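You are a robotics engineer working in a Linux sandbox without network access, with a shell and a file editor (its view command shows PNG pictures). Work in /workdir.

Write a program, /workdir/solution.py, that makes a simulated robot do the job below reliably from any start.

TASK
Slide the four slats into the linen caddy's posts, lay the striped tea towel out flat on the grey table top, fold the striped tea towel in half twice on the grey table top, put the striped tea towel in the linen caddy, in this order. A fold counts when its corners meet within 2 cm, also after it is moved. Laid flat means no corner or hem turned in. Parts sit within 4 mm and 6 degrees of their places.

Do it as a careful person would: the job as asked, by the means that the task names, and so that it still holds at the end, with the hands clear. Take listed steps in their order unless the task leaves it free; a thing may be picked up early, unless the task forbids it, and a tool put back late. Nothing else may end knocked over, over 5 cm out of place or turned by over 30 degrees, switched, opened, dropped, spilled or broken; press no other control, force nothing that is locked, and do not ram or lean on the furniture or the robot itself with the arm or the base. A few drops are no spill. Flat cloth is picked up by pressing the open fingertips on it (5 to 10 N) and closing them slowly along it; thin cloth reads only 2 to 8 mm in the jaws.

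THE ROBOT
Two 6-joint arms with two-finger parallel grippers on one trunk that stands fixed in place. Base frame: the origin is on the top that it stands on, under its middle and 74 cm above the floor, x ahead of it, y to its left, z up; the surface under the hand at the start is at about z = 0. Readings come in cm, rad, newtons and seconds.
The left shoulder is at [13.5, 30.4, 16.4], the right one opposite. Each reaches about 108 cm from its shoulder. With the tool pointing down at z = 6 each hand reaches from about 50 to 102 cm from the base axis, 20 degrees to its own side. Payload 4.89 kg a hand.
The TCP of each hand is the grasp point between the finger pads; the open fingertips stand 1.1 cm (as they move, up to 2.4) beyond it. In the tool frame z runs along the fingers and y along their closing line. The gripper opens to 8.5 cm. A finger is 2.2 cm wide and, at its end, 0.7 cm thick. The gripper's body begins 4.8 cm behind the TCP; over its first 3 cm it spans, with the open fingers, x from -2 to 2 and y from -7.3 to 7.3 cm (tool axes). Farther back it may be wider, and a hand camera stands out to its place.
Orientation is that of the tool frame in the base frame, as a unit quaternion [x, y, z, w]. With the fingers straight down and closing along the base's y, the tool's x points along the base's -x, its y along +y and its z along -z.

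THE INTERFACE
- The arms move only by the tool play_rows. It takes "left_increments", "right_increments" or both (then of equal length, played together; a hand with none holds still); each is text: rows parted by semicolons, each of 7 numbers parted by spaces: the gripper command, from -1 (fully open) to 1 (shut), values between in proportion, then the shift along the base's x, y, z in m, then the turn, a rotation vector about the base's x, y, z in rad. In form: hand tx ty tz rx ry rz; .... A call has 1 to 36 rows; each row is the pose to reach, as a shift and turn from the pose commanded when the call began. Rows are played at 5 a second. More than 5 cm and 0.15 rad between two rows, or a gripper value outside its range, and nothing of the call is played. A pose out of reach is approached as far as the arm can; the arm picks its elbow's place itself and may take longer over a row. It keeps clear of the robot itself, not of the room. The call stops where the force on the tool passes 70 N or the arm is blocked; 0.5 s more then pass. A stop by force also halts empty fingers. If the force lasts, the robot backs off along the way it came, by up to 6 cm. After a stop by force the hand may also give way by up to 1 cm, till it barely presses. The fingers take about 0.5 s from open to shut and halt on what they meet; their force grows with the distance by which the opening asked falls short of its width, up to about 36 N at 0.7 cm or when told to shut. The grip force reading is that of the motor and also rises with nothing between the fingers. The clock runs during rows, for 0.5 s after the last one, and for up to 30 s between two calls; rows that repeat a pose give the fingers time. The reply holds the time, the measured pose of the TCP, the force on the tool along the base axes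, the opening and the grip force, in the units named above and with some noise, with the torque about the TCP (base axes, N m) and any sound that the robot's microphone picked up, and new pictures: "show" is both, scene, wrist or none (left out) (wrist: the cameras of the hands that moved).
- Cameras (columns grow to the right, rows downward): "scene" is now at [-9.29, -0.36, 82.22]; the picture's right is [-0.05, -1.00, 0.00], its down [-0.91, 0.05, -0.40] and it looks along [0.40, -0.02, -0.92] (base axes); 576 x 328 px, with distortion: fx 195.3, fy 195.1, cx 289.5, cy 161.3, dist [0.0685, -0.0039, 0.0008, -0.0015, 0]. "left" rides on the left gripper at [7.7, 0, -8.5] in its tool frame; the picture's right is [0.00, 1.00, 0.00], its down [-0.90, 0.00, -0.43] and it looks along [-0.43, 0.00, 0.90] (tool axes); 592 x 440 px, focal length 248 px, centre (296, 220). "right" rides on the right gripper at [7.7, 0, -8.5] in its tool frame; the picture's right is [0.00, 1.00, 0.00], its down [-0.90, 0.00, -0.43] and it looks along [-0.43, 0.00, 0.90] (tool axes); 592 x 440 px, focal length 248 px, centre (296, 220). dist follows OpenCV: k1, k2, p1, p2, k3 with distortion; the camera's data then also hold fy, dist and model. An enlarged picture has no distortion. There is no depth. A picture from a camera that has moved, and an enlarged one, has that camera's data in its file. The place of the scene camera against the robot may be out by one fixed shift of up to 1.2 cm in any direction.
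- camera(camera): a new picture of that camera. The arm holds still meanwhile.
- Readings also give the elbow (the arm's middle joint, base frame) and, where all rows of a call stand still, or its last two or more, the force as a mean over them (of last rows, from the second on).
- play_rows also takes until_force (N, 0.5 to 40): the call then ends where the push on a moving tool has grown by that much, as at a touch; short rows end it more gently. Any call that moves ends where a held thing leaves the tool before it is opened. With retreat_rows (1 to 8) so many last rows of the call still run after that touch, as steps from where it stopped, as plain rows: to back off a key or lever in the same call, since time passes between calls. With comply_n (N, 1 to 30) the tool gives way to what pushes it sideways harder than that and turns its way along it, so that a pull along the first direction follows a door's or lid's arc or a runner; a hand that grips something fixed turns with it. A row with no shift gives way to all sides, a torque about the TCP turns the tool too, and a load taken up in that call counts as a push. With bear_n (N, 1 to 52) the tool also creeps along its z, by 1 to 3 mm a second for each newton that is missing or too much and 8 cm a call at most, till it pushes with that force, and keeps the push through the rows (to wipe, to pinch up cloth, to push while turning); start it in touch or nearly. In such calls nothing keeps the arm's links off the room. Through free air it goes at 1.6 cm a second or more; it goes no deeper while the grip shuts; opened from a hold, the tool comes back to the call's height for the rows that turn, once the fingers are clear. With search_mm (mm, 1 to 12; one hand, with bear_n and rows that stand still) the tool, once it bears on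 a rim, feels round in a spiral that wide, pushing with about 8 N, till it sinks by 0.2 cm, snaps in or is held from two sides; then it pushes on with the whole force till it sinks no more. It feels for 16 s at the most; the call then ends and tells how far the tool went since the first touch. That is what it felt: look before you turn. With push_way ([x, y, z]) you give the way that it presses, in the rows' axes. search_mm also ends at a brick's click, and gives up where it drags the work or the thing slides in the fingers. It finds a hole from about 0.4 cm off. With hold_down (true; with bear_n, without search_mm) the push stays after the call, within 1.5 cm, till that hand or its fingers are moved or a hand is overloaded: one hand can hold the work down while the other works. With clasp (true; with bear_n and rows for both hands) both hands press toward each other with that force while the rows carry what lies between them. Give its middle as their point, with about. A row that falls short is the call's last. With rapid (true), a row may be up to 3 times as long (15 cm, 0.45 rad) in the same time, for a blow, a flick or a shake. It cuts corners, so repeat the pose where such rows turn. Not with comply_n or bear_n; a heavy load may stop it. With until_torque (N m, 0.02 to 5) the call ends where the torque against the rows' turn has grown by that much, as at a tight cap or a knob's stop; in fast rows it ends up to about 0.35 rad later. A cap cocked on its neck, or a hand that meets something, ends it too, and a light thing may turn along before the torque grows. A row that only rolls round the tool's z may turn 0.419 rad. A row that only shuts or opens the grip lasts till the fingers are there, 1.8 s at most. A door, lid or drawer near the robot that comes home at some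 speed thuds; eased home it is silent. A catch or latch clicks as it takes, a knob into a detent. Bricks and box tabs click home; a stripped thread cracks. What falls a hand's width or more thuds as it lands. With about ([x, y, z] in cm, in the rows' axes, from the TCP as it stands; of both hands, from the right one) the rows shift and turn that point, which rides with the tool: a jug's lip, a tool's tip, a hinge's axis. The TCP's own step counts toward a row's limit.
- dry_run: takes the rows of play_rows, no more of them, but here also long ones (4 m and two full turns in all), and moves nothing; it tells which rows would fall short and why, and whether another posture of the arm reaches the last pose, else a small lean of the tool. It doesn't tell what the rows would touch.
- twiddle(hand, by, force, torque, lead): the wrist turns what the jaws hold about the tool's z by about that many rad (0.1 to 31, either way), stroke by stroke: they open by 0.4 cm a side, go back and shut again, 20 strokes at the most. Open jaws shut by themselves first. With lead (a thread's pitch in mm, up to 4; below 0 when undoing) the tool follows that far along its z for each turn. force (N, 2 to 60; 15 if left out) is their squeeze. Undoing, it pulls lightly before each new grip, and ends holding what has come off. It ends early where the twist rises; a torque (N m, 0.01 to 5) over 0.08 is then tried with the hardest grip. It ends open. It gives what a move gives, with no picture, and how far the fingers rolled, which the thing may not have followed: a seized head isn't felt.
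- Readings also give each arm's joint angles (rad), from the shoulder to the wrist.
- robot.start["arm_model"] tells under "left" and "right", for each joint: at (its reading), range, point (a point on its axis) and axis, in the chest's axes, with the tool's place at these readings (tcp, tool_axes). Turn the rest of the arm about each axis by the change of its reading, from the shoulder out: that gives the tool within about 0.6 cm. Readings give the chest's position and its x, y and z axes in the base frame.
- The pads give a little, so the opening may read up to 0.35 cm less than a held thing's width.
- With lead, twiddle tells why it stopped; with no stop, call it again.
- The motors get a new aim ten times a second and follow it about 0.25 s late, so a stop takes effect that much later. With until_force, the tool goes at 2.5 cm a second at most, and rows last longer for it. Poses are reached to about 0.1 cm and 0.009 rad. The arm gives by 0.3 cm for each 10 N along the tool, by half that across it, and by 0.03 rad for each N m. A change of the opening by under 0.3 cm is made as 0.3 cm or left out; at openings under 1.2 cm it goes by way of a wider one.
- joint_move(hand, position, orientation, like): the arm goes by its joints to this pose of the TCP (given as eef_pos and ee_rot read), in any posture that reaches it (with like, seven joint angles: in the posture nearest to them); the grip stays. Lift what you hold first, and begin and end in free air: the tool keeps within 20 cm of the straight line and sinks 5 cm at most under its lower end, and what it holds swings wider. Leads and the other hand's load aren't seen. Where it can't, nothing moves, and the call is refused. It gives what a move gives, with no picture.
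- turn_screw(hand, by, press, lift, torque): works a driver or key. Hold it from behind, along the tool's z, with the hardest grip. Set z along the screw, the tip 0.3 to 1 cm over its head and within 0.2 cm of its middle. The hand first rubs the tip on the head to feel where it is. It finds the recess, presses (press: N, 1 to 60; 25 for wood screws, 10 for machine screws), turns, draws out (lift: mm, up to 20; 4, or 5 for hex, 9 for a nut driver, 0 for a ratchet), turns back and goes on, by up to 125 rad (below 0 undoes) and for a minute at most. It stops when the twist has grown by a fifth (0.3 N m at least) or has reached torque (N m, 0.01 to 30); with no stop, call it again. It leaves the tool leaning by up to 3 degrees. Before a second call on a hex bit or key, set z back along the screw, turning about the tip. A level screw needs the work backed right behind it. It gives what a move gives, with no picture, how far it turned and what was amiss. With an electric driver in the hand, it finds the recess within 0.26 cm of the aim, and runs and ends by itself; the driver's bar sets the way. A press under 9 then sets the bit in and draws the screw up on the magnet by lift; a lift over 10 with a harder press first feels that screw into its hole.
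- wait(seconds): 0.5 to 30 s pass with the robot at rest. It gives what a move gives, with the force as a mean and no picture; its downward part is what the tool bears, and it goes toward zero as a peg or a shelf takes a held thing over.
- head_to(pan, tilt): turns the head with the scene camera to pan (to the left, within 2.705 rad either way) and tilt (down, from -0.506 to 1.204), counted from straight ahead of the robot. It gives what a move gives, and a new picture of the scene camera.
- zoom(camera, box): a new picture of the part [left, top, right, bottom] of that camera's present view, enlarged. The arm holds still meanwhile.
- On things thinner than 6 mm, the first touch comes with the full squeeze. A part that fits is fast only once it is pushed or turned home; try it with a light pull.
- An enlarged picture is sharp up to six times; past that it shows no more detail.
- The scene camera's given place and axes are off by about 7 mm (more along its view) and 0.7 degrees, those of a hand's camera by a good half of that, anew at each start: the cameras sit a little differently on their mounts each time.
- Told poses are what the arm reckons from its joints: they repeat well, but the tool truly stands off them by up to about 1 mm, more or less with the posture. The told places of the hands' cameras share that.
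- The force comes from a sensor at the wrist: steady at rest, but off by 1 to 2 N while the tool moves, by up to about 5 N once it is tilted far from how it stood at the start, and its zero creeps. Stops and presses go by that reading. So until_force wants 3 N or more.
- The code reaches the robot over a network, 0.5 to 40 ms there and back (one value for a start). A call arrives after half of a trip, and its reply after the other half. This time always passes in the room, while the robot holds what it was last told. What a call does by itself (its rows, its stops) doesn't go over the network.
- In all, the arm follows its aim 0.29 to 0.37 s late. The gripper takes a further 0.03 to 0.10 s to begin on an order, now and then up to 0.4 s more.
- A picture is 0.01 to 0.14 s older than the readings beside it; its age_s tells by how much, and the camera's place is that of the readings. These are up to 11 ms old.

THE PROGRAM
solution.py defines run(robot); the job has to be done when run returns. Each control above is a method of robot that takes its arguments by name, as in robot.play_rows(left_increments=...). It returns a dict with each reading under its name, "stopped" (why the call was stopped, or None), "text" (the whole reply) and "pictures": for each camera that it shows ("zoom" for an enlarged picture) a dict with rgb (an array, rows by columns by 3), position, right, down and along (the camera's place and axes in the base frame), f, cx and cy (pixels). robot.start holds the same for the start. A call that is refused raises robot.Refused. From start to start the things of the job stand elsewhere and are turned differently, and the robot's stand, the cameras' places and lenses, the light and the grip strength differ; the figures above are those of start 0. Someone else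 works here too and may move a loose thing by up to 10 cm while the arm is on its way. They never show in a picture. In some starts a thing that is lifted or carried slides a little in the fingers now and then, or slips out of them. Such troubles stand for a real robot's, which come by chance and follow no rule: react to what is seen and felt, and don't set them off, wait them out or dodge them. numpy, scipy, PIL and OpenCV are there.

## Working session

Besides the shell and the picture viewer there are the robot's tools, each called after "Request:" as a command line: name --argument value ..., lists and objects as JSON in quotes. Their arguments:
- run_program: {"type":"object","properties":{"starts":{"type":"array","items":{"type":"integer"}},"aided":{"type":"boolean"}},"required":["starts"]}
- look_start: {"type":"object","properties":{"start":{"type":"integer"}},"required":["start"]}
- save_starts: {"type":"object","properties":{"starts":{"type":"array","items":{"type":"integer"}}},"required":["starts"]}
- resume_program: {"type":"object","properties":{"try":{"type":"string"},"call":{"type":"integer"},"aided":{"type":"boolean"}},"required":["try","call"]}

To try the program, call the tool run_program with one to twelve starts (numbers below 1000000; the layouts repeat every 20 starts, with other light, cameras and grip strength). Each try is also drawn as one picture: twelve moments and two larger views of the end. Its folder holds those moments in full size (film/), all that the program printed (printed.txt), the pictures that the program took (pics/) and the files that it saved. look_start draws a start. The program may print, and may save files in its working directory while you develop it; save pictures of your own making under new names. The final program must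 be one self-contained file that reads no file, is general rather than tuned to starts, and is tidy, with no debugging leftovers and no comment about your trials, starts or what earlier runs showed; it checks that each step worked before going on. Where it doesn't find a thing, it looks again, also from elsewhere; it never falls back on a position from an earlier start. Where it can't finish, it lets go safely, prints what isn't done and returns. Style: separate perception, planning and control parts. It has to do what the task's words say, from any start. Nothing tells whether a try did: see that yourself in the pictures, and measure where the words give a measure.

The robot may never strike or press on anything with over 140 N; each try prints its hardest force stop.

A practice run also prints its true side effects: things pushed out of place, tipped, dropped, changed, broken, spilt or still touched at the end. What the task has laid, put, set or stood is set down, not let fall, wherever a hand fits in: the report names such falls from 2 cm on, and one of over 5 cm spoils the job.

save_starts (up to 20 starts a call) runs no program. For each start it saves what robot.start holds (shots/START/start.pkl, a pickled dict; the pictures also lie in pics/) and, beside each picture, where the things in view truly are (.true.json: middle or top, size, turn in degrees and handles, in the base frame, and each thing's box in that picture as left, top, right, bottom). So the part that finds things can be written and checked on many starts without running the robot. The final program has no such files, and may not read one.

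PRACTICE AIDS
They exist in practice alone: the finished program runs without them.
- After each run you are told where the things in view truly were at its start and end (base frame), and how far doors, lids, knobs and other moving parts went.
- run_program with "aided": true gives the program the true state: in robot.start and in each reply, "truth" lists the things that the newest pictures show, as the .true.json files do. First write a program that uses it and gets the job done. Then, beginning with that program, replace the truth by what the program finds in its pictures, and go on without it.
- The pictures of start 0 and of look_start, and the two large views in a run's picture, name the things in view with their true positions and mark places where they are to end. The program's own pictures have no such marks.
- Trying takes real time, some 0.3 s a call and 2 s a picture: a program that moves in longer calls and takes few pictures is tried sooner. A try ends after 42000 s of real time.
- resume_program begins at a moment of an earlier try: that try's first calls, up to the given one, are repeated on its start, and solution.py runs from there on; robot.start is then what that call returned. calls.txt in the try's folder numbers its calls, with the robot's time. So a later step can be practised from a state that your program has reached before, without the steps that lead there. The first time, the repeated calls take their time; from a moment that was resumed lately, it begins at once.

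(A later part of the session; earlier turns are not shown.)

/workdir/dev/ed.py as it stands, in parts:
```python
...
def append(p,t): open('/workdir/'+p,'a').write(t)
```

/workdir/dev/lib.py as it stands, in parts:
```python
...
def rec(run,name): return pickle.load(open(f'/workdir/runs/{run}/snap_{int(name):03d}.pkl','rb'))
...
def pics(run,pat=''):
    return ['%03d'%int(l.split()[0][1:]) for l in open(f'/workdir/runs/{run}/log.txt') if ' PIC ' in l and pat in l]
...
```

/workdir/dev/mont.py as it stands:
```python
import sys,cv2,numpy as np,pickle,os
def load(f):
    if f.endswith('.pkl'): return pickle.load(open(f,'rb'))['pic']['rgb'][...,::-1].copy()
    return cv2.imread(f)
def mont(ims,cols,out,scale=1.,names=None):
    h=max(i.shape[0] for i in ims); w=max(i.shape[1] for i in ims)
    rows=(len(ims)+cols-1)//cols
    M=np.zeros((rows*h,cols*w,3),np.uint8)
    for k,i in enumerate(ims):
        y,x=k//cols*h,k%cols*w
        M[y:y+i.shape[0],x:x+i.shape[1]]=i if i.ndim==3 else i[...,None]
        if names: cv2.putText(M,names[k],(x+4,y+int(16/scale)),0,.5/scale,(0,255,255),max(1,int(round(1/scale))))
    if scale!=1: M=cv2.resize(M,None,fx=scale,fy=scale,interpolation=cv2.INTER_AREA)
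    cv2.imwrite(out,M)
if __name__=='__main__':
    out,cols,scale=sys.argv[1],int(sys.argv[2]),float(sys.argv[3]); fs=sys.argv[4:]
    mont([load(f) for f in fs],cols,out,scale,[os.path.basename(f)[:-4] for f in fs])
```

```bash
cd /workdir && cat dev/peeks.py dev/lib.py dev/t16.py dev/lp.sh dev/lg.sh dev/base12.py build.sh; ls runs/057_start62 | head -20; ls runs/057_start62/film
```

```text
import sys; sys.path.insert(0,'/workdir/dev')
from lib import *
ims=[];names=[]
for a in sys.argv[3:]:
    run,lo,hi=a.split(':')
    for p in pics(run,sys.argv[2]):
        if int(lo)<=int(p)<=int(hi):
            im=rec(run,p)['pic']['rgb'][...,::-1]; w=1560//int(sys.argv[1]); ims.append(cv2.resize(im,(w,w*im.shape[0]//im.shape[1]),interpolation=cv2.INTER_AREA)); names.append(run.split('start')[1]+':'+p)
mont(ims,int(sys.argv[1]),'/workdir/v/a.png',1,names)
import glob,pickle,json,sys,time,os
for _f in sorted(glob.glob('/workdir/src/*.py')): exec(compile(open(_f).read(),_f,'exec'),globals())
from mont import mont
np.set_printoptions(precision=3,suppress=True,linewidth=170)
def snap(run,name): return View.of(pickle.load(open(f'/workdir/runs/{run}/snap_{name}.pkl','rb'))['pic'])
def truth0(s): return json.load(open(f'/workdir/shots/{s%20}/pics/000_scene.true.json'))['things']
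def drawm(m,pose,s=2):
    im=cv2.resize(m.view.rgb[...,::-1],None,fx=s,fy=s,interpolation=cv2.INTER_CUBIC); e=m.errors(pose)
    for p,q,x in zip(m.view.pixels(pose.outward(m.points)),m.pixels,e):
        cv2.circle(im,tuple(np.round((p+.5)*s-.5).astype(int).tolist()),1,(255,0,0) if abs(x)<1 else (0,0,255),-1)
    return im
def rec(run,name): return pickle.load(open(f'/workdir/runs/{run}/snap_{int(name):03d}.pkl','rb'))
def tagged(run,tag):
    L=open(f'/workdir/runs/{run}/log.txt').read().split('\n')
    return ['%03d'%int(L[i-1].split()[0][1:]) for i,l in enumerate(L) if l.startswith(tag)]
def pics(run,pat=''):
    return ['%03d'%int(l.split()[0][1:]) for l in open(f'/workdir/runs/{run}/log.txt') if ' PIC ' in l and pat in l]
def u8(x,lo=0,hi=1): return np.clip((np.asarray(x,float)-lo)/(hi-lo)*255,0,255).astype(np.uint8)
def room_of(s):
    T=truth0(s); c=[t for t in T if t['name']=='linen caddy'][0]; tb=[t for t in T if 'table' in t['name']][0]
    return Room(tb['top'][0]+39.5,tb['top'][1]-59.45,caddy_body(Pose(at_height(c['centre']),spin(np.radians(c['yaw']-90)))))
def draw_towel(v,room,truth=None,box=((-46,3),(-2,72)),scale=1.):
    rgb,seen=v.from_above(TOWEL_MAP,CLOTH_TOP); im=rgb[...,::-1].astype(np.uint8).copy(); im[~seen]=0; t=Towel.seen_in(v,room)
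    px=lambda p: tuple(int(round(x)) for x in TOWEL_MAP.cells(p)[::-1])
    if t:
        cv2.polylines(im,[np.array([px(p) for p in t.outline])],True,(0,0,255),1)
        for c in t.corners:
            cv2.circle(im,px(c.place),4,(0,255,0) if c.is_true else (255,0,255),1)
            if c.score>0: cv2.line(im,px(c.place),px(c.place+5*c.score*c.hem),(0,200,0),2)
    for th in truth or []:
        for c in th.get('own_corners',[]): cv2.circle(im,px(c),2,(255,0,0),-1)
    a=TOWEL_MAP.cells([room.far+box[0][0],room.right+box[1][0]]).astype(int).clip(0); b=TOWEL_MAP.cells([room.far+box[0][1],room.right+box[1][1]]).astype(int)
    im=im[a[0]:b[0],a[1]:b[1]][::-1,::-1]
    return t,cv2.resize(im,None,fx=scale,fy=scale,interpolation=cv2.INTER_AREA)
import glob,re,ast,numpy as np,itertools
np.set_printoptions(precision=1,suppress=True)
for run in sorted(glob.glob('/workdir/runs/0*')):
    try: L=open(run+'/log.txt').read().split('\n')
    except: continue
    out=[];last=None
    for l in L:
        m=re.search(r'^#(\d+) PIC .*?(\(\[\[.*\))$',l)
        if not m: continue
        c,o,z=ast.literal_eval(m.group(2)); c=np.array(c)
        if last is not None and np.abs(c-last).max()<0.3: continue
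        d=lambda a,b: np.linalg.norm(c[a]-c[b])
        if 0.44<o<0.6 and z<4.5:
            p=min((d(0,1),d(2,3)),(d(0,3),d(1,2)),key=max)
            if max(p)<8: out.append('%s:(%.1f %.1f)'%(m.group(1),*p)); last=c
        elif 0.2<o<0.36 and z<6:
            s=max(d(a,b) for a,b in itertools.combinations(range(4),2))
            if s<12: out.append('%s:[%.1f]'%(m.group(1),s)); last=c
    if out: print(run[14:],' '.join(out[:12]))
#!/bin/bash
# compact: truth at pictures, targets, towel
grep -h "PIC\|TARGETS\|TOWEL\|STAGE\|NOTE\|TEST\|/grip\|beak/shift\|SETBACK" /workdir/runs/$1/log.txt | grep -v "prepared\|stops so far" | sed 's/PIC [a-z]* go//; s/\/look//g; s/ T\[[^]]*\]//g; s/ F\[[^]]*\]//g; s/array//g; s/t=[0-9.]* go//' | uniq -f2 | cut -c1-${2:-170}
#!/bin/bash
# lg.sh run from to
awk -v a=$2 -v b=$3 '/^#/{n=substr($1,2)+0} n>=a&&n<=b' /workdir/runs/$1/log.txt | grep -v "peek" | sed 's/ T\[[^]]*\]//g; s/stopped in row//; s/the force on the tool changed.*//' | cut -c1-${4:-210}
SHOW_TOWEL = True
N = int(os.path.basename(os.getcwd())[:3])
@dataclass(frozen=True)
class Rail:
    middle: np.ndarray
    spacing: float
    height: float
    turn: float = 0.0
    lean: float = 0.0
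    @staticmethod
    def between(poses):
        left, right = (poses[hand].outward(FINGERTIP * UP) for hand in HANDS)
        lean = np.mean([np.arccos(min(-poses[hand].turn.apply(UP)[2], 1.0)) for hand in HANDS])
        return Rail((left + right)[:2] / 2, distance(left, right), (left + right)[2] / 2, wrap(heading(left - right) - np.pi / 2), lean)
    def poses(self):
        tips = {hand: at_height(self.middle + SIDE[hand] * self.spacing / 2 * left_of(direction(self.turn)), self.height) for hand in HANDS}
        return {hand: hand_pose(tip, self.turn - SIDE[hand] * np.pi / 2, -self.lean).nudged(np.r_[-FINGERTIP * UP, 0, 0, 0]) for hand, tip in tips.items()}
    def numbers(self):
        return np.r_[self.middle, self.spacing, self.height, self.turn, self.lean]
    def moved(self, back, height):
        return replace(self, middle=self.middle + back * direction(self.turn), height=height)
def rail_paths(rails, step):
    stages = []
    for a, b in zip(rails, rails[1:]):
        change = b.numbers() - a.numbers()
        rows = max(np.linalg.norm(change[:4]) + abs(change[4]) * a.spacing / 2, 32 * np.abs(change[4:]).sum()) / step
        for part in eased(rows):
            x, y, *rest = a.numbers() + part * change
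            stages.append(Rail(np.array([x, y]), *rest).poses())
    return {hand: [stage[hand] for stage in stages] for hand in HANDS}
def describe(t, tag):
    log('TOWEL', tag, 'area %.2f' % (t.area / 1350), 'size', t.size(), 'uneven %.1f' % t.unevenness(), 'oblong', t.oblong().round(1).tolist()); return t
_look = TowelFolder.look
TowelFolder.look = lambda self, *a: describe(_look(self, *a), '')
def peek(self, hands=HANDS):
    for h in hands: self.cameras.look(h, self.arms.pose(h).outward(block((1, 0), (4, 8), 0.1) + [0, 0, 3]))
def scene(self):
    m = Rail.between(self.arms.aims); self.cameras.look('scene', block(m.middle, (22, 26), m.height + 4))
def carry(self, *rails, step=2.5):
    s = self.arms.follow(rail_paths([Rail.between(self.arms.aims), *rails], step))
    if s: raise Setback(s)
    self.check_hold(HANDS)
def run(robot):
    try: go(robot)
    except Setback as e: print('FAILED', e)
def setup(robot):
    robot = prepared(robot); arms = Arms(robot); cams = Cameras(robot, arms); watch = CaddyWatch(arms, cams)
    cams.corrections[LEFT] = np.array([0.1855311370001148, 0.6363435080982724, -0.09748756785998249, -0.00168070632743552, 0.004189659541022817, -0.0069116379815663785])
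    cams.corrections[RIGHT] = np.array([0.19112100426210593, -0.241395678374685, 0.28310448218549716, -0.0007959129251565775, 0.00205269980932993, 0.003400883933600777])
    watch.caddy = caddy_body(Pose(np.array([46.42, 8.08, 0]), spin(np.radians(0.83))))
    if seed() == 2:
        cams.corrections[LEFT] = np.array([0.13554866676066388, -0.049106308005222296, -0.3200754148910142, 0.0006797379406269778, 0.005971330252512671, 0.001101897146836067])
        cams.corrections[RIGHT] = np.array([0.06415596591885174, 0.1032520377822253, -0.3943691659255608, 0.00035289282853893857, -0.0025488754512740836, -0.000725277284488535])
        watch.caddy = caddy_body(Pose(np.array([46.91, 7.62, 0]), spin(np.radians(0.47))))
    f = TowelFolder(arms, cams, watch); f.room = Room(67.14, -71.05, watch.caddy)
    for h in HANDS: log('CORR', h, *cams.corrections[h])
    log(P); return f
def quick(f): return describe(Towel.seen_in(f.cameras.look(RIGHT, block((47.0, -36.0), (28.0, 40.0), 0.0)), f.room), '')
def touch(arms, h):
    free = arms.force(h)[2]
    for _ in range(3):
        arms.push(h, -3.0 * UP, 4.0)
        if arms.force(h)[2] > free + 1.2: return
def beak(self, spots, w, r):
    arms = self.arms
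    arms.travel({h: p.shifted(0.8 * UP) for h, p in spots.items()}, width=w)
    for h in spots: touch(arms, h)
    widths = np.r_[np.linspace(w, 3.2, int((w - 3.2) / 0.45) + 1), 2.3, 1.4, 0.0]; parts = 1 - widths / w
    paths = {h: [arms.aims[h].shifted(at_height(r * part * direction(hand_yaw(spots[h])), tip_reach(x) - tip_reach(w) - P['press'])) for part, x in zip(parts, widths)] for h in spots}
    arms.follow(paths, {h: widths for h in spots})
    arms.shift(spots, 2.0 * UP); peek(self, spots); self.check_hold(spots)
def side_middle(towel, a, b):
    """The point halfway along the outline between two of its corners."""
    o = towel.outline; i, j = (int(np.argmin(np.linalg.norm(o - p, axis=1))) for p in (a, b)); n = len(o)
    return o[(i + int(round(wrap(j - i, n) / 2))) % n]

def dry(arms, paths):
    texts = {f"{h}_increments": "; ".join(arms.row(h, p, arms.widths[h]) for p in path) for h, path in paths.items()}
    return arms.robot.dry_run(**texts)['text']
def foldB1(self, towel):
    arms, room, c = self.arms, self.room, towel.oblong()
    left, right = side_middle(towel, c[NEAR_LEFT], c[FAR_LEFT]), side_middle(towel, c[NEAR_RIGHT], c[FAR_RIGHT])
    rail = Rail((left + right) / 2, distance(left, right) - 2 * P['aside1'], 0.0, heading(left - right) - np.pi / 2)
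    beak(self, rail.poses(), P['w'][0], 0.0)
    y = room.left - 4.0 - 23.0
    rail = replace(rail, height=18.0)
    carry(self, replace(rail, spacing=rail.spacing - 0.5)); arms.rest(); slack = self.pull()
    for k in range(6):
        carry(self, rail); log('TEST', rail.spacing, self.pull() - slack)
        if self.pull() > slack + P['tension']: break
        rail = replace(rail, spacing=rail.spacing + 0.4)
    out = Rail(np.array([room.far + 3.0, y]), rail.spacing, 18.0)
    carry(self, out); arms.rest()
    carry(self, out.moved(-2.0, 6.0), replace(out, middle=np.array([room.far - 10, y]), height=2.0), replace(out, middle=np.array([P['x'][0] + 5, room.right + 20.5]), height=1.0), replace(out, middle=np.array([P['x'][0], room.right + 20.5]), height=0.6), step=2.0)
    arms.grip(HANDS, 3.0); arms.shift(HANDS, [-5.0, 0, 0.2], step=1.5); arms.shift(HANDS, 4 * UP, step=1.5)

@dataclass(frozen=True)
class Hold:
    x: float
    y: float
    z: float
    tilt: float = 0.0
    yaw: float = 0.0
    def pose(self):
        turn = spin(self.yaw) * Rotation.from_rotvec([self.tilt, 0.0, 0.0]) * FINGERS_DOWN
        return Pose(np.array([self.x, self.y, self.z]) - turn.apply(FINGERTIP * UP), turn)
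    def numbers(self): return np.array([self.x, self.y, self.z, self.tilt, self.yaw])
    @staticmethod
    def of(pose):
        yaw, _, tilt = (pose.turn * FINGERS_DOWN.inv()).as_euler('ZYX')
        return Hold(*pose.outward(FINGERTIP * UP), tilt, yaw)
def lead(self, *holds, step=2.5, width=None):
    path = []; holds = [Hold.of(self.arms.aims[RIGHT]), *holds]
    for a, b in zip(holds, holds[1:]):
        ch = b.numbers() - a.numbers()
        path += [Hold(*(a.numbers() + p * ch)).pose() for p in eased(max(np.linalg.norm(ch[:3]), 28 * np.linalg.norm(ch[3:])) / step)]
    s = self.arms.follow({RIGHT: path}, None if width is None else {RIGHT: [width] * len(path)})
    if s: raise Setback(s)
def true_corners(self):
    self.cameras.look(LEFT, block((45, -60), (16, 18), 12))
    return np.array([t['own_corners'] for t in self.arms.robot.truth if 'own_corners' in t][0])
def take_edge(self, x):
    arms, e, T = self.arms, self.room.right, P['tilt']
    lead(self, Hold(x, e - 5.0, 0.0, T), width=4.5, step=3.5); lead(self, Hold(x, e - 0.1, 0.3, T), step=1.5); peek(self, [RIGHT])
    arms.grip([RIGHT], 0.0); peek(self, [RIGHT])
def foldE(self):
    arms, e, T = self.arms, self.room.right, P['tilt']
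    arms.travel({LEFT: hand_pose([60.0, -12.0, 32.0], -np.pi / 2 - 0.3, -0.7), RIGHT: Hold(45, e - 6, 12).pose()})
    c = true_corners(self); r = c[c[:, 1] < -55].mean(axis=0); x = r[0] - P['aside']; depth = e - 0.1 - r[1]
    take_edge(self, x); free = 46.0 - depth
    lead(self, Hold(x, e + 4, 12, 0.6), Hold(x, e + 10, 44, 0.0), Hold(x, e - 3, 45, 0.0), step=3.0); arms.rest(); true_corners(self)
    lead(self, Hold(x, e - 1, 30, 0.0), Hold(x, e + 18, 16, -0.7), Hold(x, e + free - 2.5 - 0.8, 4.0, -0.8)); true_corners(self)
    lead(self, Hold(x, e + 21, 17.0, 0.1), step=2.0); peek(self, [RIGHT])
    lead(self, Hold(x, e + 6, 6.0, 1.0), step=2.0); peek(self, [RIGHT])
    c = true_corners(self); low = c[np.argsort(c[:, 2])[:2]].mean(axis=0); x = low[0] - P['aside']
    lead(self, Hold(x, low[1] + depth, 1.8, T), step=1.5); peek(self, [RIGHT]); true_corners(self)
    arms.grip([RIGHT], 1.6); lead(self, Hold(x, low[1] - 1.5, 2.2, T), step=1.0); peek(self, [RIGHT]); log('STAGE fold2')
def stowE(self):
    arms, e, caddy = self.arms, self.room.right, self.watch.caddy.pose
    r = true_corners(self).mean(axis=0); x = r[0] - P['aside']
    take_edge(self, x)
    lead(self, Hold(x, e + 4, 10, 0.6), Hold(x, e + 14, 29, 0.0)); true_corners(self)
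    arms.travel({LEFT: OUT_OF_THE_WAY[LEFT]})
    a = wrap(caddy.yaw, np.pi)
    def at(d, z, tilt=0.0): return Hold(*(caddy.place[:2] + d * direction(a) - (7.8 - P['aside']) * left_of(direction(a))), z, tilt, a - np.pi / 2)
    lead(self, at(17.0, 29.0), step=3.0); self.cameras.look('scene', block(arms.aims[RIGHT].place, (18, 18), 30))
    lead(self, at(16.0, 16.0), at(3.0, 8.0, 0.5), at(-5.0, 5.0, 0.3), at(-9.2, 3.0), step=1.8); peek(self, [RIGHT])
    arms.grip([RIGHT], 1.6); arms.shift([RIGHT], 8 * UP, step=1.5); peek(self, [RIGHT])
#!/bin/bash
# usage: build.sh [experiment]   (no argument: the final program)
cd /workdir
if [ -z "$1" ]; then cat src/*.py > solution.py; else cat src/*.py dev/harness.py dev/common.py dev/$1.py > solution.py; fi
python3 -m py_compile solution.py && wc -l solution.py
calls.txt
film
film.png
log.txt
pics
printed.txt
snap_003.pkl
snap_006.pkl
snap_009.pkl
snap_012.pkl
snap_015.pkl
snap_018.pkl
snap_021.pkl
snap_024.pkl
snap_027.pkl
snap_030.pkl
snap_033.pkl
snap_035.pkl
snap_038.pkl
snap_041.pkl
00_0s.png
01_28s.png
02_73s.png
03_97s.png
04_121s.png
05_159s.png
06_226s.png
07_289s.png
08_362s.png
09_454s.png
10_625s.png
11_725s.png
```

```bash
cd /workdir && for s in 62 65 66; do echo == $s; bash dev/lp.sh 057_start$s 200 | sed -n '/STAGE flat/,$p'; done
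```

```text
== 62
STAGE flat 283
#298 /fold_lengthwise/stroke_off/grip | l [41.94, -29.19, 3.04] y-90.2 op3.04 | r [41.95, -71.24, 3.05] y90.2 op3.0 
#302 /fold_lengthwise/overview ([[54.8, -72.8, -2.6], [54.9, -73.1, 1.8], [55.6, -28.0, 0.3], [55.6, -28.5, 0.1]], 0.51, 1.8)
TOWEL  area 0.49 size [15.48 42.56 16.69 43.41] uneven 0.9 oblong [[40.3, -27.1], [55.8, -28.0], [56.6, -70.6], [39.9, -70.6]] [([56.5, -70.5], 1.07), ([55.7, -28.2], 0.98)]
STAGE fold1 302
#305 /closeups/view_from ([[54.8, -72.8, -2.6], [54.9, -73.1, 1.8], [55.6, -28.0, 0.3], [55.6, -28.5, 0.1]], 0.51, 1.8)
TEST overhang [3.47 2.08]
#315 /fold_across/take_overhang/grip | r [50.79, -73.44, 1.0] y-0.2 op0.32 
TEST gripped [ 50.8  -71.08   0.35] 0.32
#316 /fold_across/take_overhang/peek ([[54.3, -72.1, -0.7], [53.7, -72.1, 3.0], [55.6, -28.2, 0.3], [55.7, -28.6, 0.1]], 0.51, 3.0)
TEST top [ 50.55 -51.16  18.48] 0.32
#318 /fold_across/peek ([[54.0, -52.4, 19.2], [53.8, -48.7, 20.1], [55.6, -28.2, 0.3], [55.7, -28.6, 0.1]], 0.3, 20.8)
TEST laid [ 50.33 -31.2    1.54] 0.32
#320 /fold_across/peek ([[54.1, -31.0, 2.7], [53.5, -29.1, 0.4], [55.7, -28.1, 0.2], [55.7, -28.6, 0.1]], 0.26, 2.7)
#321 /fold_across/grip | r [50.31, -29.1, 2.78] y0.5 op1.6 
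#326 /fold_across/overview ([[54.2, -23.8, 1.8], [55.9, -24.3, 0.4], [55.5, -23.5, 0.3], [55.6, -24.0, 0.1]], 0.27, 2.4)
TOWEL  area 0.27 size [15.69 22.46 16.78 23.57] uneven 0.7 oblong [[39.9, -23.3], [55.6, -23.4], [58.0, -45.8], [41.3, -46.9]] []
STAGE fold2 326
#329 /closeups/view_from ([[54.2, -23.8, 1.8], [55.9, -24.3, 0.4], [55.5, -23.5, 0.3], [55.6, -24.0, 0.1]], 0.27, 2.4)
#339 /stow/take_overhang ([[55.6, -51.8, 1.8], [57.2, -52.4, 0.4], [56.9, -51.6, 0.3], [57.0, -52.1, 0.1]], 0.27, 2.3)
#342 /stow/take_overhang/grip | r [49.27, -73.53, 0.79] y0.1 op1.08 
TEST gripped [ 49.26 -71.17   0.15] 1.08
#343 /stow/take_overhang/peek ([[56.1, -51.9, 1.5], [57.2, -52.4, 0.4], [56.9, -51.6, 0.3], [57.0, -52.1, 0.1]], 0.27, 2.8)
TEST hanging [ 49.23 -59.11  28.91] 0.32
#345 /stow/peek ([[54.7, -56.1, 9.3], [53.2, -58.4, 8.3], [55.4, -60.6, 8.6], [55.7, -63.4, 10.5]], 0.07, 32.1)
TEST wall [46.81  7.52 11.82] 0.32
#349 /stow/peek ([[35.2, 15.1, 2.2], [33.4, 13.5, 0.9], [34.5, 15.6, 0.9], [38.3, 17.4, 0.9]], 0.19, 14.7)
TEST in [55.79  7.63  2.59] 0.32
#351 /stow/peek ([[37.7, 14.8, 2.3], [36.1, 12.9, 1.0], [37.0, 15.3, 0.9], [40.2, 17.4, 0.9]], 0.25, 6.1)
#352 /stow/grip | r [56.19, 7.67, 5.09] y90.2 op2.04 
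#356 /view_from ([[37.9, 14.8, 2.3], [36.2, 12.9, 1.0], [37.1, 15.2, 0.9], [40.3, 17.4, 0.9]], 0.27, 4.3)
STAGE stowed 356
#359 /check_slats/measure/view_from ([[37.9, 14.8, 2.3], [36.2, 12.9, 1.0], [37.1, 15.2, 0.9], [40.3, 17.4, 0.9]], 0.27, 4.3)
== 65
STAGE flat 192
#208 /fold_lengthwise/stroke_off/grip | l [41.83, -29.13, 3.05] y-90.2 op3.04 | r [41.88, -71.21, 3.06] y89.4 op3.04 
#212 /fold_lengthwise/overview ([[54.7, -73.2, -2.1], [55.7, -73.4, 1.1], [55.8, -27.8, 0.2], [55.8, -28.6, 0.1]], 0.52, 1.7)
TOWEL  area 0.49 size [16.01 42.61 16.2  43.69] uneven 0.9 oblong [[40.1, -26.7], [56.1, -27.8], [56.3, -70.4], [40.1, -70.4]] [([56.2, -70.3], 1.1), ([56.0, -27.9], 1.01)]
STAGE fold1 212
#215 /closeups/view_from ([[54.7, -73.2, -2.1], [55.7, -73.4, 1.1], [55.8, -27.8, 0.2], [55.8, -28.6, 0.1]], 0.52, 1.7)
TEST overhang [3.32 2.47]
#225 /fold_across/take_overhang/grip | r [50.54, -73.33, 0.93] y-0.1 op0.28 
TEST gripped [ 50.54 -70.96   0.3 ] 0.28
#226 /fold_across/take_overhang/peek ([[54.9, -73.7, -0.3], [54.9, -73.0, 2.7], [55.8, -27.9, 0.2], [55.8, -28.6, 0.1]], 0.51, 2.7)
TEST top [ 46.64 -51.01  18.48] 0.28
#228 /fold_across/peek ([[50.8, -51.9, 21.2], [51.0, -49.0, 20.8], [55.8, -27.9, 0.2], [55.8, -28.6, 0.1]], 0.29, 21.2)
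TEST laid [ 50.7  -31.05   1.59] 0.28
#230 /fold_across/peek ([[55.1, -29.5, 3.7], [53.4, -29.2, 0.4], [55.8, -27.8, 0.2], [55.8, -28.6, 0.1]], 0.26, 3.7)
#231 /fold_across/grip | r [50.71, -28.95, 2.81] y0.1 op1.57 
#236 /fold_across/overview ([[55.0, -23.4, 2.4], [54.6, -24.4, 0.4], [55.7, -23.1, 0.2], [55.7, -23.9, 0.1]], 0.27, 2.5)
TOWEL  area 0.27 size [15.75 22.83 16.79 23.57] uneven 0.7 oblong [[39.9, -22.9], [55.7, -22.7], [58.2, -45.4], [41.4, -46.4]] [([55.6, -22.9], 0.95)]
STAGE fold2 236
#239 /closeups/view_from ([[55.0, -23.4, 2.4], [54.6, -24.4, 0.4], [55.7, -23.1, 0.2], [55.7, -23.9, 0.1]], 0.27, 2.5)
#249 /stow/take_overhang ([[56.8, -51.8, 2.4], [56.2, -52.7, 0.4], [57.5, -51.5, 0.1], [57.4, -52.3, 0.1]], 0.27, 2.5)
#252 /stow/take_overhang/grip | r [49.36, -73.41, 0.78] y0.2 op1.01 
TEST gripped [ 49.35 -71.05   0.14] 1.01
#253 /stow/take_overhang/peek ([[56.7, -51.9, 2.4], [56.2, -52.7, 0.4], [57.5, -51.6, 0.2], [57.4, -52.3, 0.1]], 0.27, 3.1)
TEST hanging [ 49.32 -58.96  28.82] 0.88
#255 /stow/peek ([[55.3, -56.2, 9.0], [53.4, -58.2, 8.4], [55.4, -61.0, 8.3], [54.2, -62.4, 9.4]], 0.06, 31.6)
TEST wall [45.55  7.42 11.85] 0.88
#259 /stow/peek ([[28.1, 13.4, 4.6], [29.0, 11.5, 2.8], [29.5, 14.6, 2.8], [29.7, 15.3, 4.0]], 0.22, 15.0)
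TEST in [54.55  7.4   2.24] 0.88
#261 /stow/peek ([[34.8, 13.3, 1.9], [34.4, 11.8, 1.1], [34.7, 14.8, 0.9], [36.3, 15.7, 1.0]], 0.25, 5.5)
#262 /stow/grip | r [54.92, 7.4, 4.65] y90.0 op1.99 
#266 /view_from ([[34.8, 13.3, 1.9], [34.4, 11.8, 1.1], [34.7, 14.8, 0.9], [36.3, 15.7, 1.0]], 0.28, 2.8)
STAGE stowed 266
#269 /check_slats/measure/view_from ([[34.8, 13.3, 1.9], [34.4, 11.8, 1.1], [34.7, 14.8, 0.9], [36.3, 15.7, 1.0]], 0.28, 2.8)
== 66
STAGE flat 253
#269 /fold_lengthwise/stroke_off/grip | l [41.74, -29.07, 3.0] y-89.8 op2.95 | r [41.78, -71.34, 3.04] y89.9 op3.04 
#273 /fold_lengthwise/overview ([[54.4, -73.0, -2.7], [55.4, -73.8, 1.0], [55.5, -28.5, 1.1], [55.8, -29.0, 0.1]], 0.52, 1.7)
TOWEL  area 0.49 size [15.78 42.19 16.17 43.22] uneven 1.2 oblong [[40.0, -27.3], [55.7, -28.3], [55.8, -70.5], [39.6, -70.6]] [([55.7, -70.4], 1.07), ([55.6, -28.4], 0.96)]
STAGE fold1 273
#276 /closeups/view_from ([[54.4, -73.0, -2.7], [55.4, -73.8, 1.0], [55.5, -28.5, 1.1], [55.8, -29.0, 0.1]], 0.52, 1.7)
TEST overhang [3.69 2.82]
#286 /fold_across/take_overhang/grip | r [53.11, -73.4, 0.97] y0.1 op0.23 
TEST gripped [ 53.11 -71.04   0.32] 0.23
#287 /fold_across/take_overhang/peek ([[54.5, -71.4, -1.3], [55.7, -73.4, 1.6], [55.6, -28.9, 0.9], [56.1, -30.0, 0.1]], 0.5, 1.7)
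TEST top [ 53.15 -51.49  18.49] 0.23
#289 /fold_across/peek ([[54.3, -51.8, 16.9], [55.8, -51.2, 21.0], [55.6, -28.9, 0.9], [56.1, -30.0, 0.1]], 0.32, 21.0)
TEST laid [ 53.4  -31.97   1.57] 0.23
#291 /fold_across/peek ([[54.8, -33.4, 1.2], [56.1, -29.7, 2.5], [55.6, -28.9, 0.9], [56.1, -30.0, 0.1]], 0.26, 4.4)
#292 /fold_across/grip | r [53.4, -29.86, 2.8] y-0.1 op1.51 
#297 /fold_across/overview ([[55.2, -28.8, 0.9], [55.1, -23.8, 0.4], [55.4, -23.6, 0.2], [56.0, -24.7, 0.1]], 0.26, 4.3)
TOWEL  area 0.27 size [15.53 22.82 16.5  23.69] uneven 1.1 oblong [[40.0, -24.2], [55.5, -23.6], [59.0, -46.1], [42.6, -47.8]] [([55.4, -23.7], 0.54)]
STAGE fold2 297
#300 /closeups/view_from ([[55.2, -28.8, 0.9], [55.1, -23.8, 0.4], [55.4, -23.6, 0.2], [56.0, -24.7, 0.1]], 0.26, 4.3)
#311 /stow/take_overhang ([[56.8, -56.1, 0.9], [57.1, -51.2, 0.4], [57.7, -51.1, 0.2], [58.1, -52.2, 0.1]], 0.27, 3.4)
#314 /stow/take_overhang/grip | r [50.14, -73.5, 0.94] y0.1 op0.36 
TEST gripped [ 50.13 -71.13   0.3 ] 0.36
#315 /stow/take_overhang/peek ([[56.8, -56.3, 0.9], [57.1, -51.3, 0.4], [57.6, -51.2, 0.2], [58.0, -52.3, 0.1]], 0.26, 3.8)
TEST hanging [ 50.16 -59.03  28.9 ] 0.32
#317 /stow/peek ([[57.2, -55.8, 10.6], [57.5, -59.6, 8.5], [57.2, -59.4, 8.4], [55.9, -62.0, 10.1]], 0.06, 31.9)
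TEST wall [45.29  7.46 11.87] 0.32
#321 /stow/peek ([[27.9, 14.7, 7.2], [28.4, 15.1, 3.0], [28.5, 14.5, 2.8], [31.1, 14.8, 3.9]], 0.22, 14.7)
TEST in [54.33  7.47  2.51] 0.36
#323 /stow/peek ([[37.1, 14.4, 4.1], [35.1, 14.8, 1.0], [35.1, 14.1, 1.0], [36.7, 15.0, 0.9]], 0.23, 5.6)
#324 /stow/grip | r [54.66, 7.51, 5.03] y89.6 op2.03 
#328 /view_from ([[37.3, 14.3, 4.1], [35.3, 14.8, 1.0], [35.3, 14.1, 1.0], [36.9, 15.0, 0.9]], 0.26, 4.1)
STAGE stowed 328
#331 /check_slats/measure/view_from ([[37.3, 14.3, 4.1], [35.3, 14.8, 1.0], [35.3, 14.1, 1.0], [36.9, 15.0, 0.9]], 0.26, 4.1)
```

```bash
cd /workdir && python3 dev/peeks.py 4 "" 057_start62:302:356
```

```text
(no output)
```

View /workdir/v/a.png

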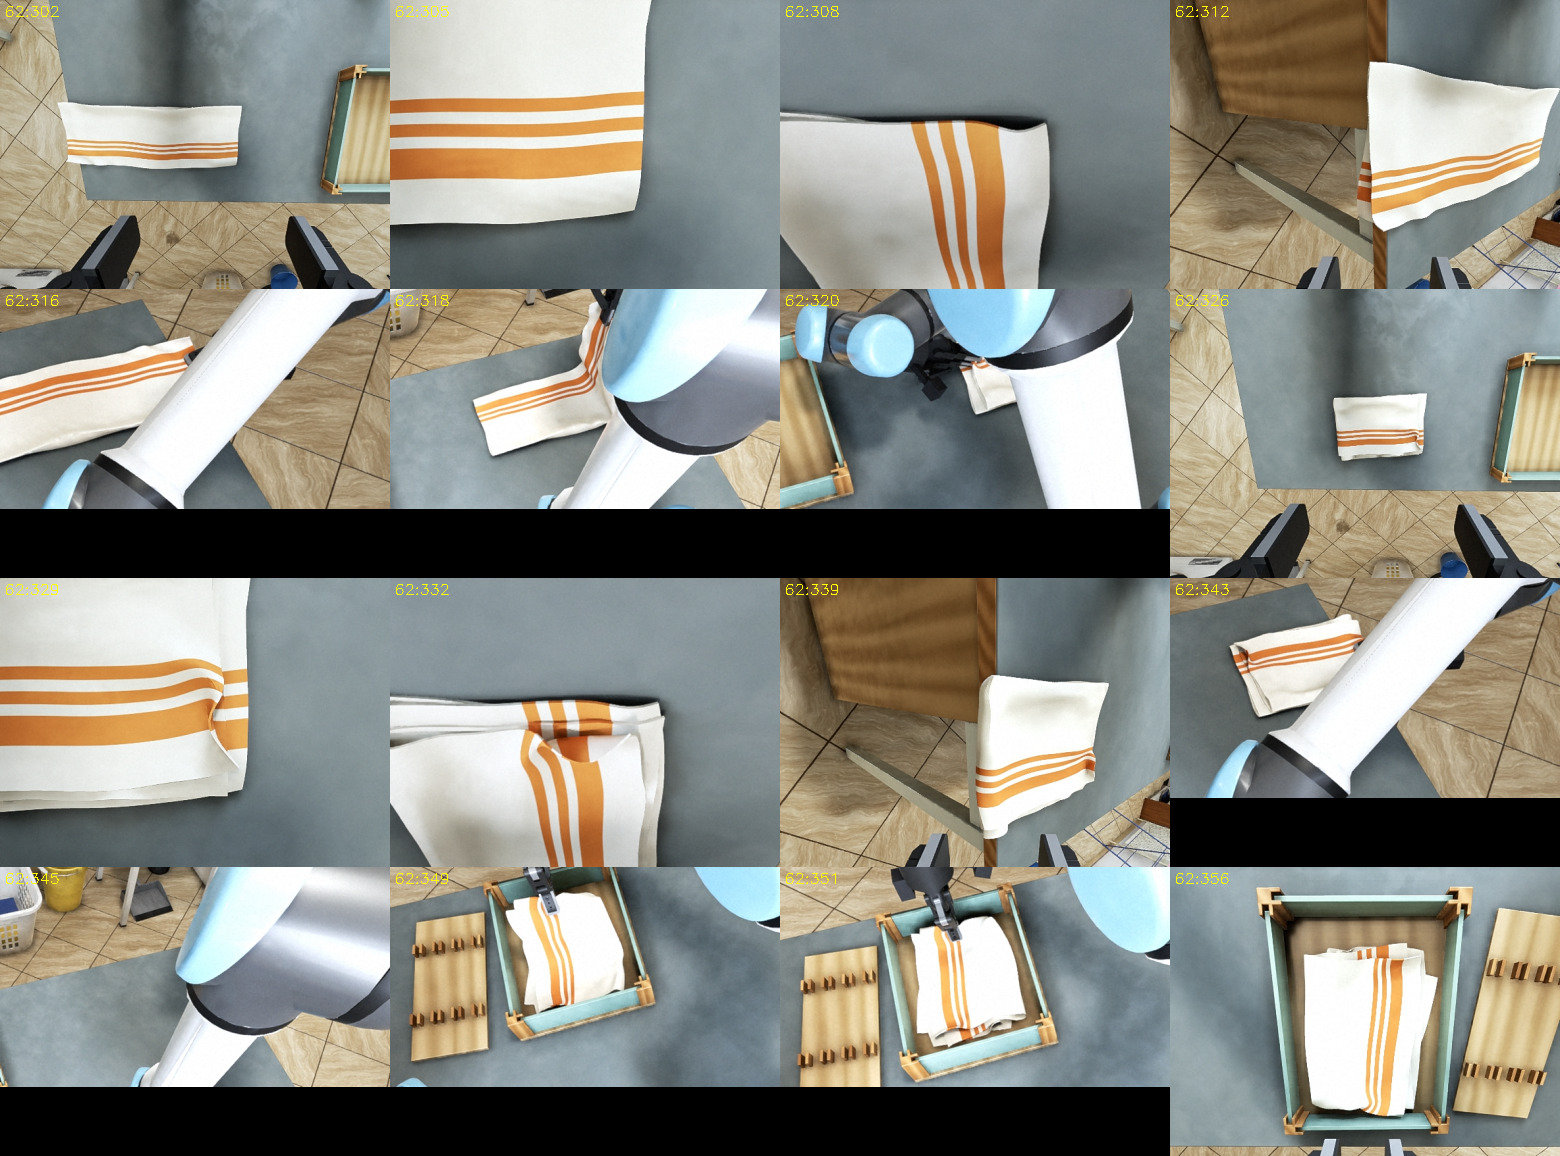

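```bash
cd /workdir && for s in 61 63 68 69 71; do echo == $s; grep -h "TEST {" runs/057_start$s/log.txt; bash dev/lp.sh 057_start$s 200 | sed -n '/STAGE fold1/,/STAGE fold2/p' | grep -v "TOWEL\|STAGE\|TEST top\|TEST over"| sed 's/\/fold_across//'; done; python3 - <<'E'
import sys; sys.path.insert(0,'/workdir/dev')
from lib import *
ims=[];names=[]
for s in (61,65,66,68,69,71):
    run='057_start%d'%s
    for p in [pics(run,'fold_across/take_overhang/look')[0]]+pics(run,'closeups')[2:4]:
        im=rec(run,p)['pic']['rgb'][...,::-1]; ims.append(cv2.resize(im,(260,193),interpolation=cv2.INTER_AREA)); names.append('%d:%s'%(s,p))
mont(ims,6,'/workdir/v/a.png',1,names)
E
```

```text
== 61
TEST {'aside': 3.8, 'overhang': 2.4, 'level': 1.3, 'sway': 0.0}
#211 /closeups/view_from ([[55.0, -73.0, -2.5], [55.7, -73.7, -0.8], [55.9, -28.4, 0.5], [56.0, -28.6, 0.1]], 0.52, 1.7)
#221 /take_overhang/grip | r [51.98, -73.45, 0.91] y0.0 op0.32 
TEST gripped [ 51.98 -71.09   0.25] 0.32
#222 /take_overhang/peek ([[54.9, -71.4, -0.5], [55.4, -73.5, 2.2], [55.9, -28.4, 0.5], [56.0, -28.6, 0.1]], 0.52, 2.2)
#224 /peek ([[54.9, -52.1, 18.5], [55.3, -50.1, 21.1], [55.9, -28.4, 0.5], [56.0, -28.6, 0.1]], 0.32, 21.1)
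TEST laid [ 52.   -31.58   1.5 ] 0.32
#226 /peek ([[55.0, -31.7, 2.1], [55.5, -28.8, 1.9], [55.9, -28.4, 0.5], [56.0, -28.6, 0.1]], 0.27, 4.2)
#227 /grip | r [52.0, -29.46, 2.76] y0.2 op1.56 
#232 /overview ([[54.9, -25.2, 2.4], [55.4, -23.2, 0.4], [55.7, -23.0, 0.2], [55.9, -23.3, 0.1]], 0.27, 3.6)
== 63
TEST {'aside': 2.3, 'overhang': 2.4, 'level': 1.3, 'sway': -4.0}
#221 /closeups/view_from ([[54.8, -73.0, -3.2], [55.6, -74.1, -0.7], [55.8, -28.8, 0.4], [55.9, -29.2, 0.2]], 0.51, 1.7)
#231 /take_overhang/grip | r [53.53, -73.46, 0.89] y-0.2 op0.97 
TEST gripped [ 53.54 -71.1    0.24] 0.97
#232 /take_overhang/peek ([[55.0, -71.0, -2.1], [55.2, -73.9, 0.7], [55.8, -28.8, 0.4], [55.9, -29.2, 0.2]], 0.51, 1.7)
#234 /peek ([[60.6, -60.6, 1.2], [51.5, -51.9, 21.6], [55.8, -28.8, 0.4], [55.9, -29.2, 0.2]], 0.4, 21.6)
TEST laid [ 53.5  -32.71   1.54] 0.21
#236 /peek ([[63.2, -54.7, 1.4], [55.5, -30.1, 3.1], [55.8, -28.7, 0.4], [55.9, -29.2, 0.2]], 0.35, 4.5)
#237 /grip | r [53.51, -30.6, 2.79] y-0.2 op1.56 
#242 /overview ([[64.6, -49.8, 1.3], [53.6, -24.7, 0.6], [55.7, -23.9, 0.4], [55.8, -24.4, 0.2]], 0.36, 3.9)
== 68
TEST {'aside': 5.3, 'overhang': 2.4, 'level': 1.3, 'sway': 0.0}
#272 /closeups/view_from ([[55.7, -25.7, 0.1], [56.0, -26.5, 0.2], [55.5, -71.4, 0.2], [55.8, -71.1, 0.1]], 0.52, 1.7)
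#282 /take_overhang/grip | r [50.21, -73.22, 0.96] y-0.2 op0.24 
TEST gripped [ 50.22 -70.86   0.3 ] 0.24
#283 /take_overhang/peek ([[55.7, -25.7, 0.1], [56.0, -26.5, 0.2], [55.5, -71.5, 0.2], [55.8, -71.2, 0.1]], 0.52, 1.7)
#285 /peek ([[55.7, -25.7, 0.1], [56.0, -26.5, 0.2], [55.4, -49.3, 19.0], [54.1, -51.4, 18.1]], 0.31, 19.8)
TEST laid [ 50.33 -26.54   1.56] 0.24
#287 /peek ([[55.7, -25.7, 0.1], [56.0, -26.4, 0.2], [55.6, -26.1, 2.3], [53.7, -28.3, 3.8]], 0.26, 3.8)
#288 /grip | r [50.35, -24.41, 2.75] y-0.1 op1.63 
#293 /overview ([[55.7, -25.8, 0.1], [56.1, -26.4, 0.2], [55.7, -25.8, 1.3], [53.9, -27.5, 3.4]], 0.26, 3.4)
== 69
TEST {'aside': 2.3, 'overhang': 2.4, 'level': 1.3, 'sway': -4.0}
#224 /closeups/view_from ([[49.6, -72.7, -3.0], [50.8, -74.1, 0.4], [50.7, -28.5, 0.4], [51.0, -29.1, 0.1]], 0.52, 1.7)
#234 /take_overhang/grip | r [48.76, -73.62, 0.91] y-0.0 op0.32 
TEST gripped [ 48.76 -71.26   0.24] 0.32
#235 /take_overhang/peek ([[49.6, -71.3, -1.4], [50.5, -74.1, 1.2], [50.9, -28.8, 0.4], [51.1, -29.5, 0.1]], 0.51, 1.7)
#237 /peek ([[45.5, -52.9, 17.3], [46.0, -51.7, 21.4], [50.9, -28.8, 0.4], [51.1, -29.5, 0.1]], 0.32, 21.4)
TEST laid [ 48.37 -32.21   1.57] 0.32
#239 /peek ([[49.4, -33.7, 1.7], [49.8, -29.7, 2.9], [50.9, -28.8, 0.4], [51.2, -29.4, 0.1]], 0.27, 3.8)
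#240 /grip | r [48.36, -30.09, 2.81] y-0.4 op1.6 
#245 /overview ([[49.7, -29.5, 1.5], [49.6, -24.1, 0.6], [50.7, -23.9, 0.3], [51.0, -24.5, 0.1]], 0.27, 3.8)
== 71
TEST {'aside': 5.3, 'overhang': 2.4, 'level': 1.3, 'sway': -4.0}
#342 /closeups/view_from ([[55.7, -73.2, -1.3], [56.2, -72.6, -0.7], [55.6, -27.3, 0.1], [56.2, -28.3, 0.2]], 0.53, 1.4)
#352 /take_overhang/grip | r [51.02, -73.17, 1.05] y-0.0 op0.29 
TEST gripped [ 51.02 -70.81   0.4 ] 0.29
#353 /take_overhang/peek ([[55.6, -73.8, 0.6], [56.1, -72.8, 0.2], [55.6, -27.3, 0.1], [56.2, -28.3, 0.2]], 0.53, 1.4)
#355 /peek ([[51.5, -50.6, 21.2], [51.8, -51.4, 20.5], [55.6, -27.3, 0.1], [56.2, -28.3, 0.2]], 0.31, 21.2)
TEST laid [ 50.57 -30.     1.54] 0.29
#357 /peek ([[55.0, -27.2, 1.2], [55.1, -28.1, 0.7], [55.9, -27.3, 0.1], [56.6, -28.2, 0.2]], 0.26, 2.8)
#358 /grip | r [50.58, -27.87, 2.79] y-0.2 op1.52 
#363 /overview ([[55.3, -27.3, 1.2], [55.6, -28.1, 1.1], [55.9, -27.2, 0.1], [56.6, -28.2, 0.2]], 0.26, 2.2)
```

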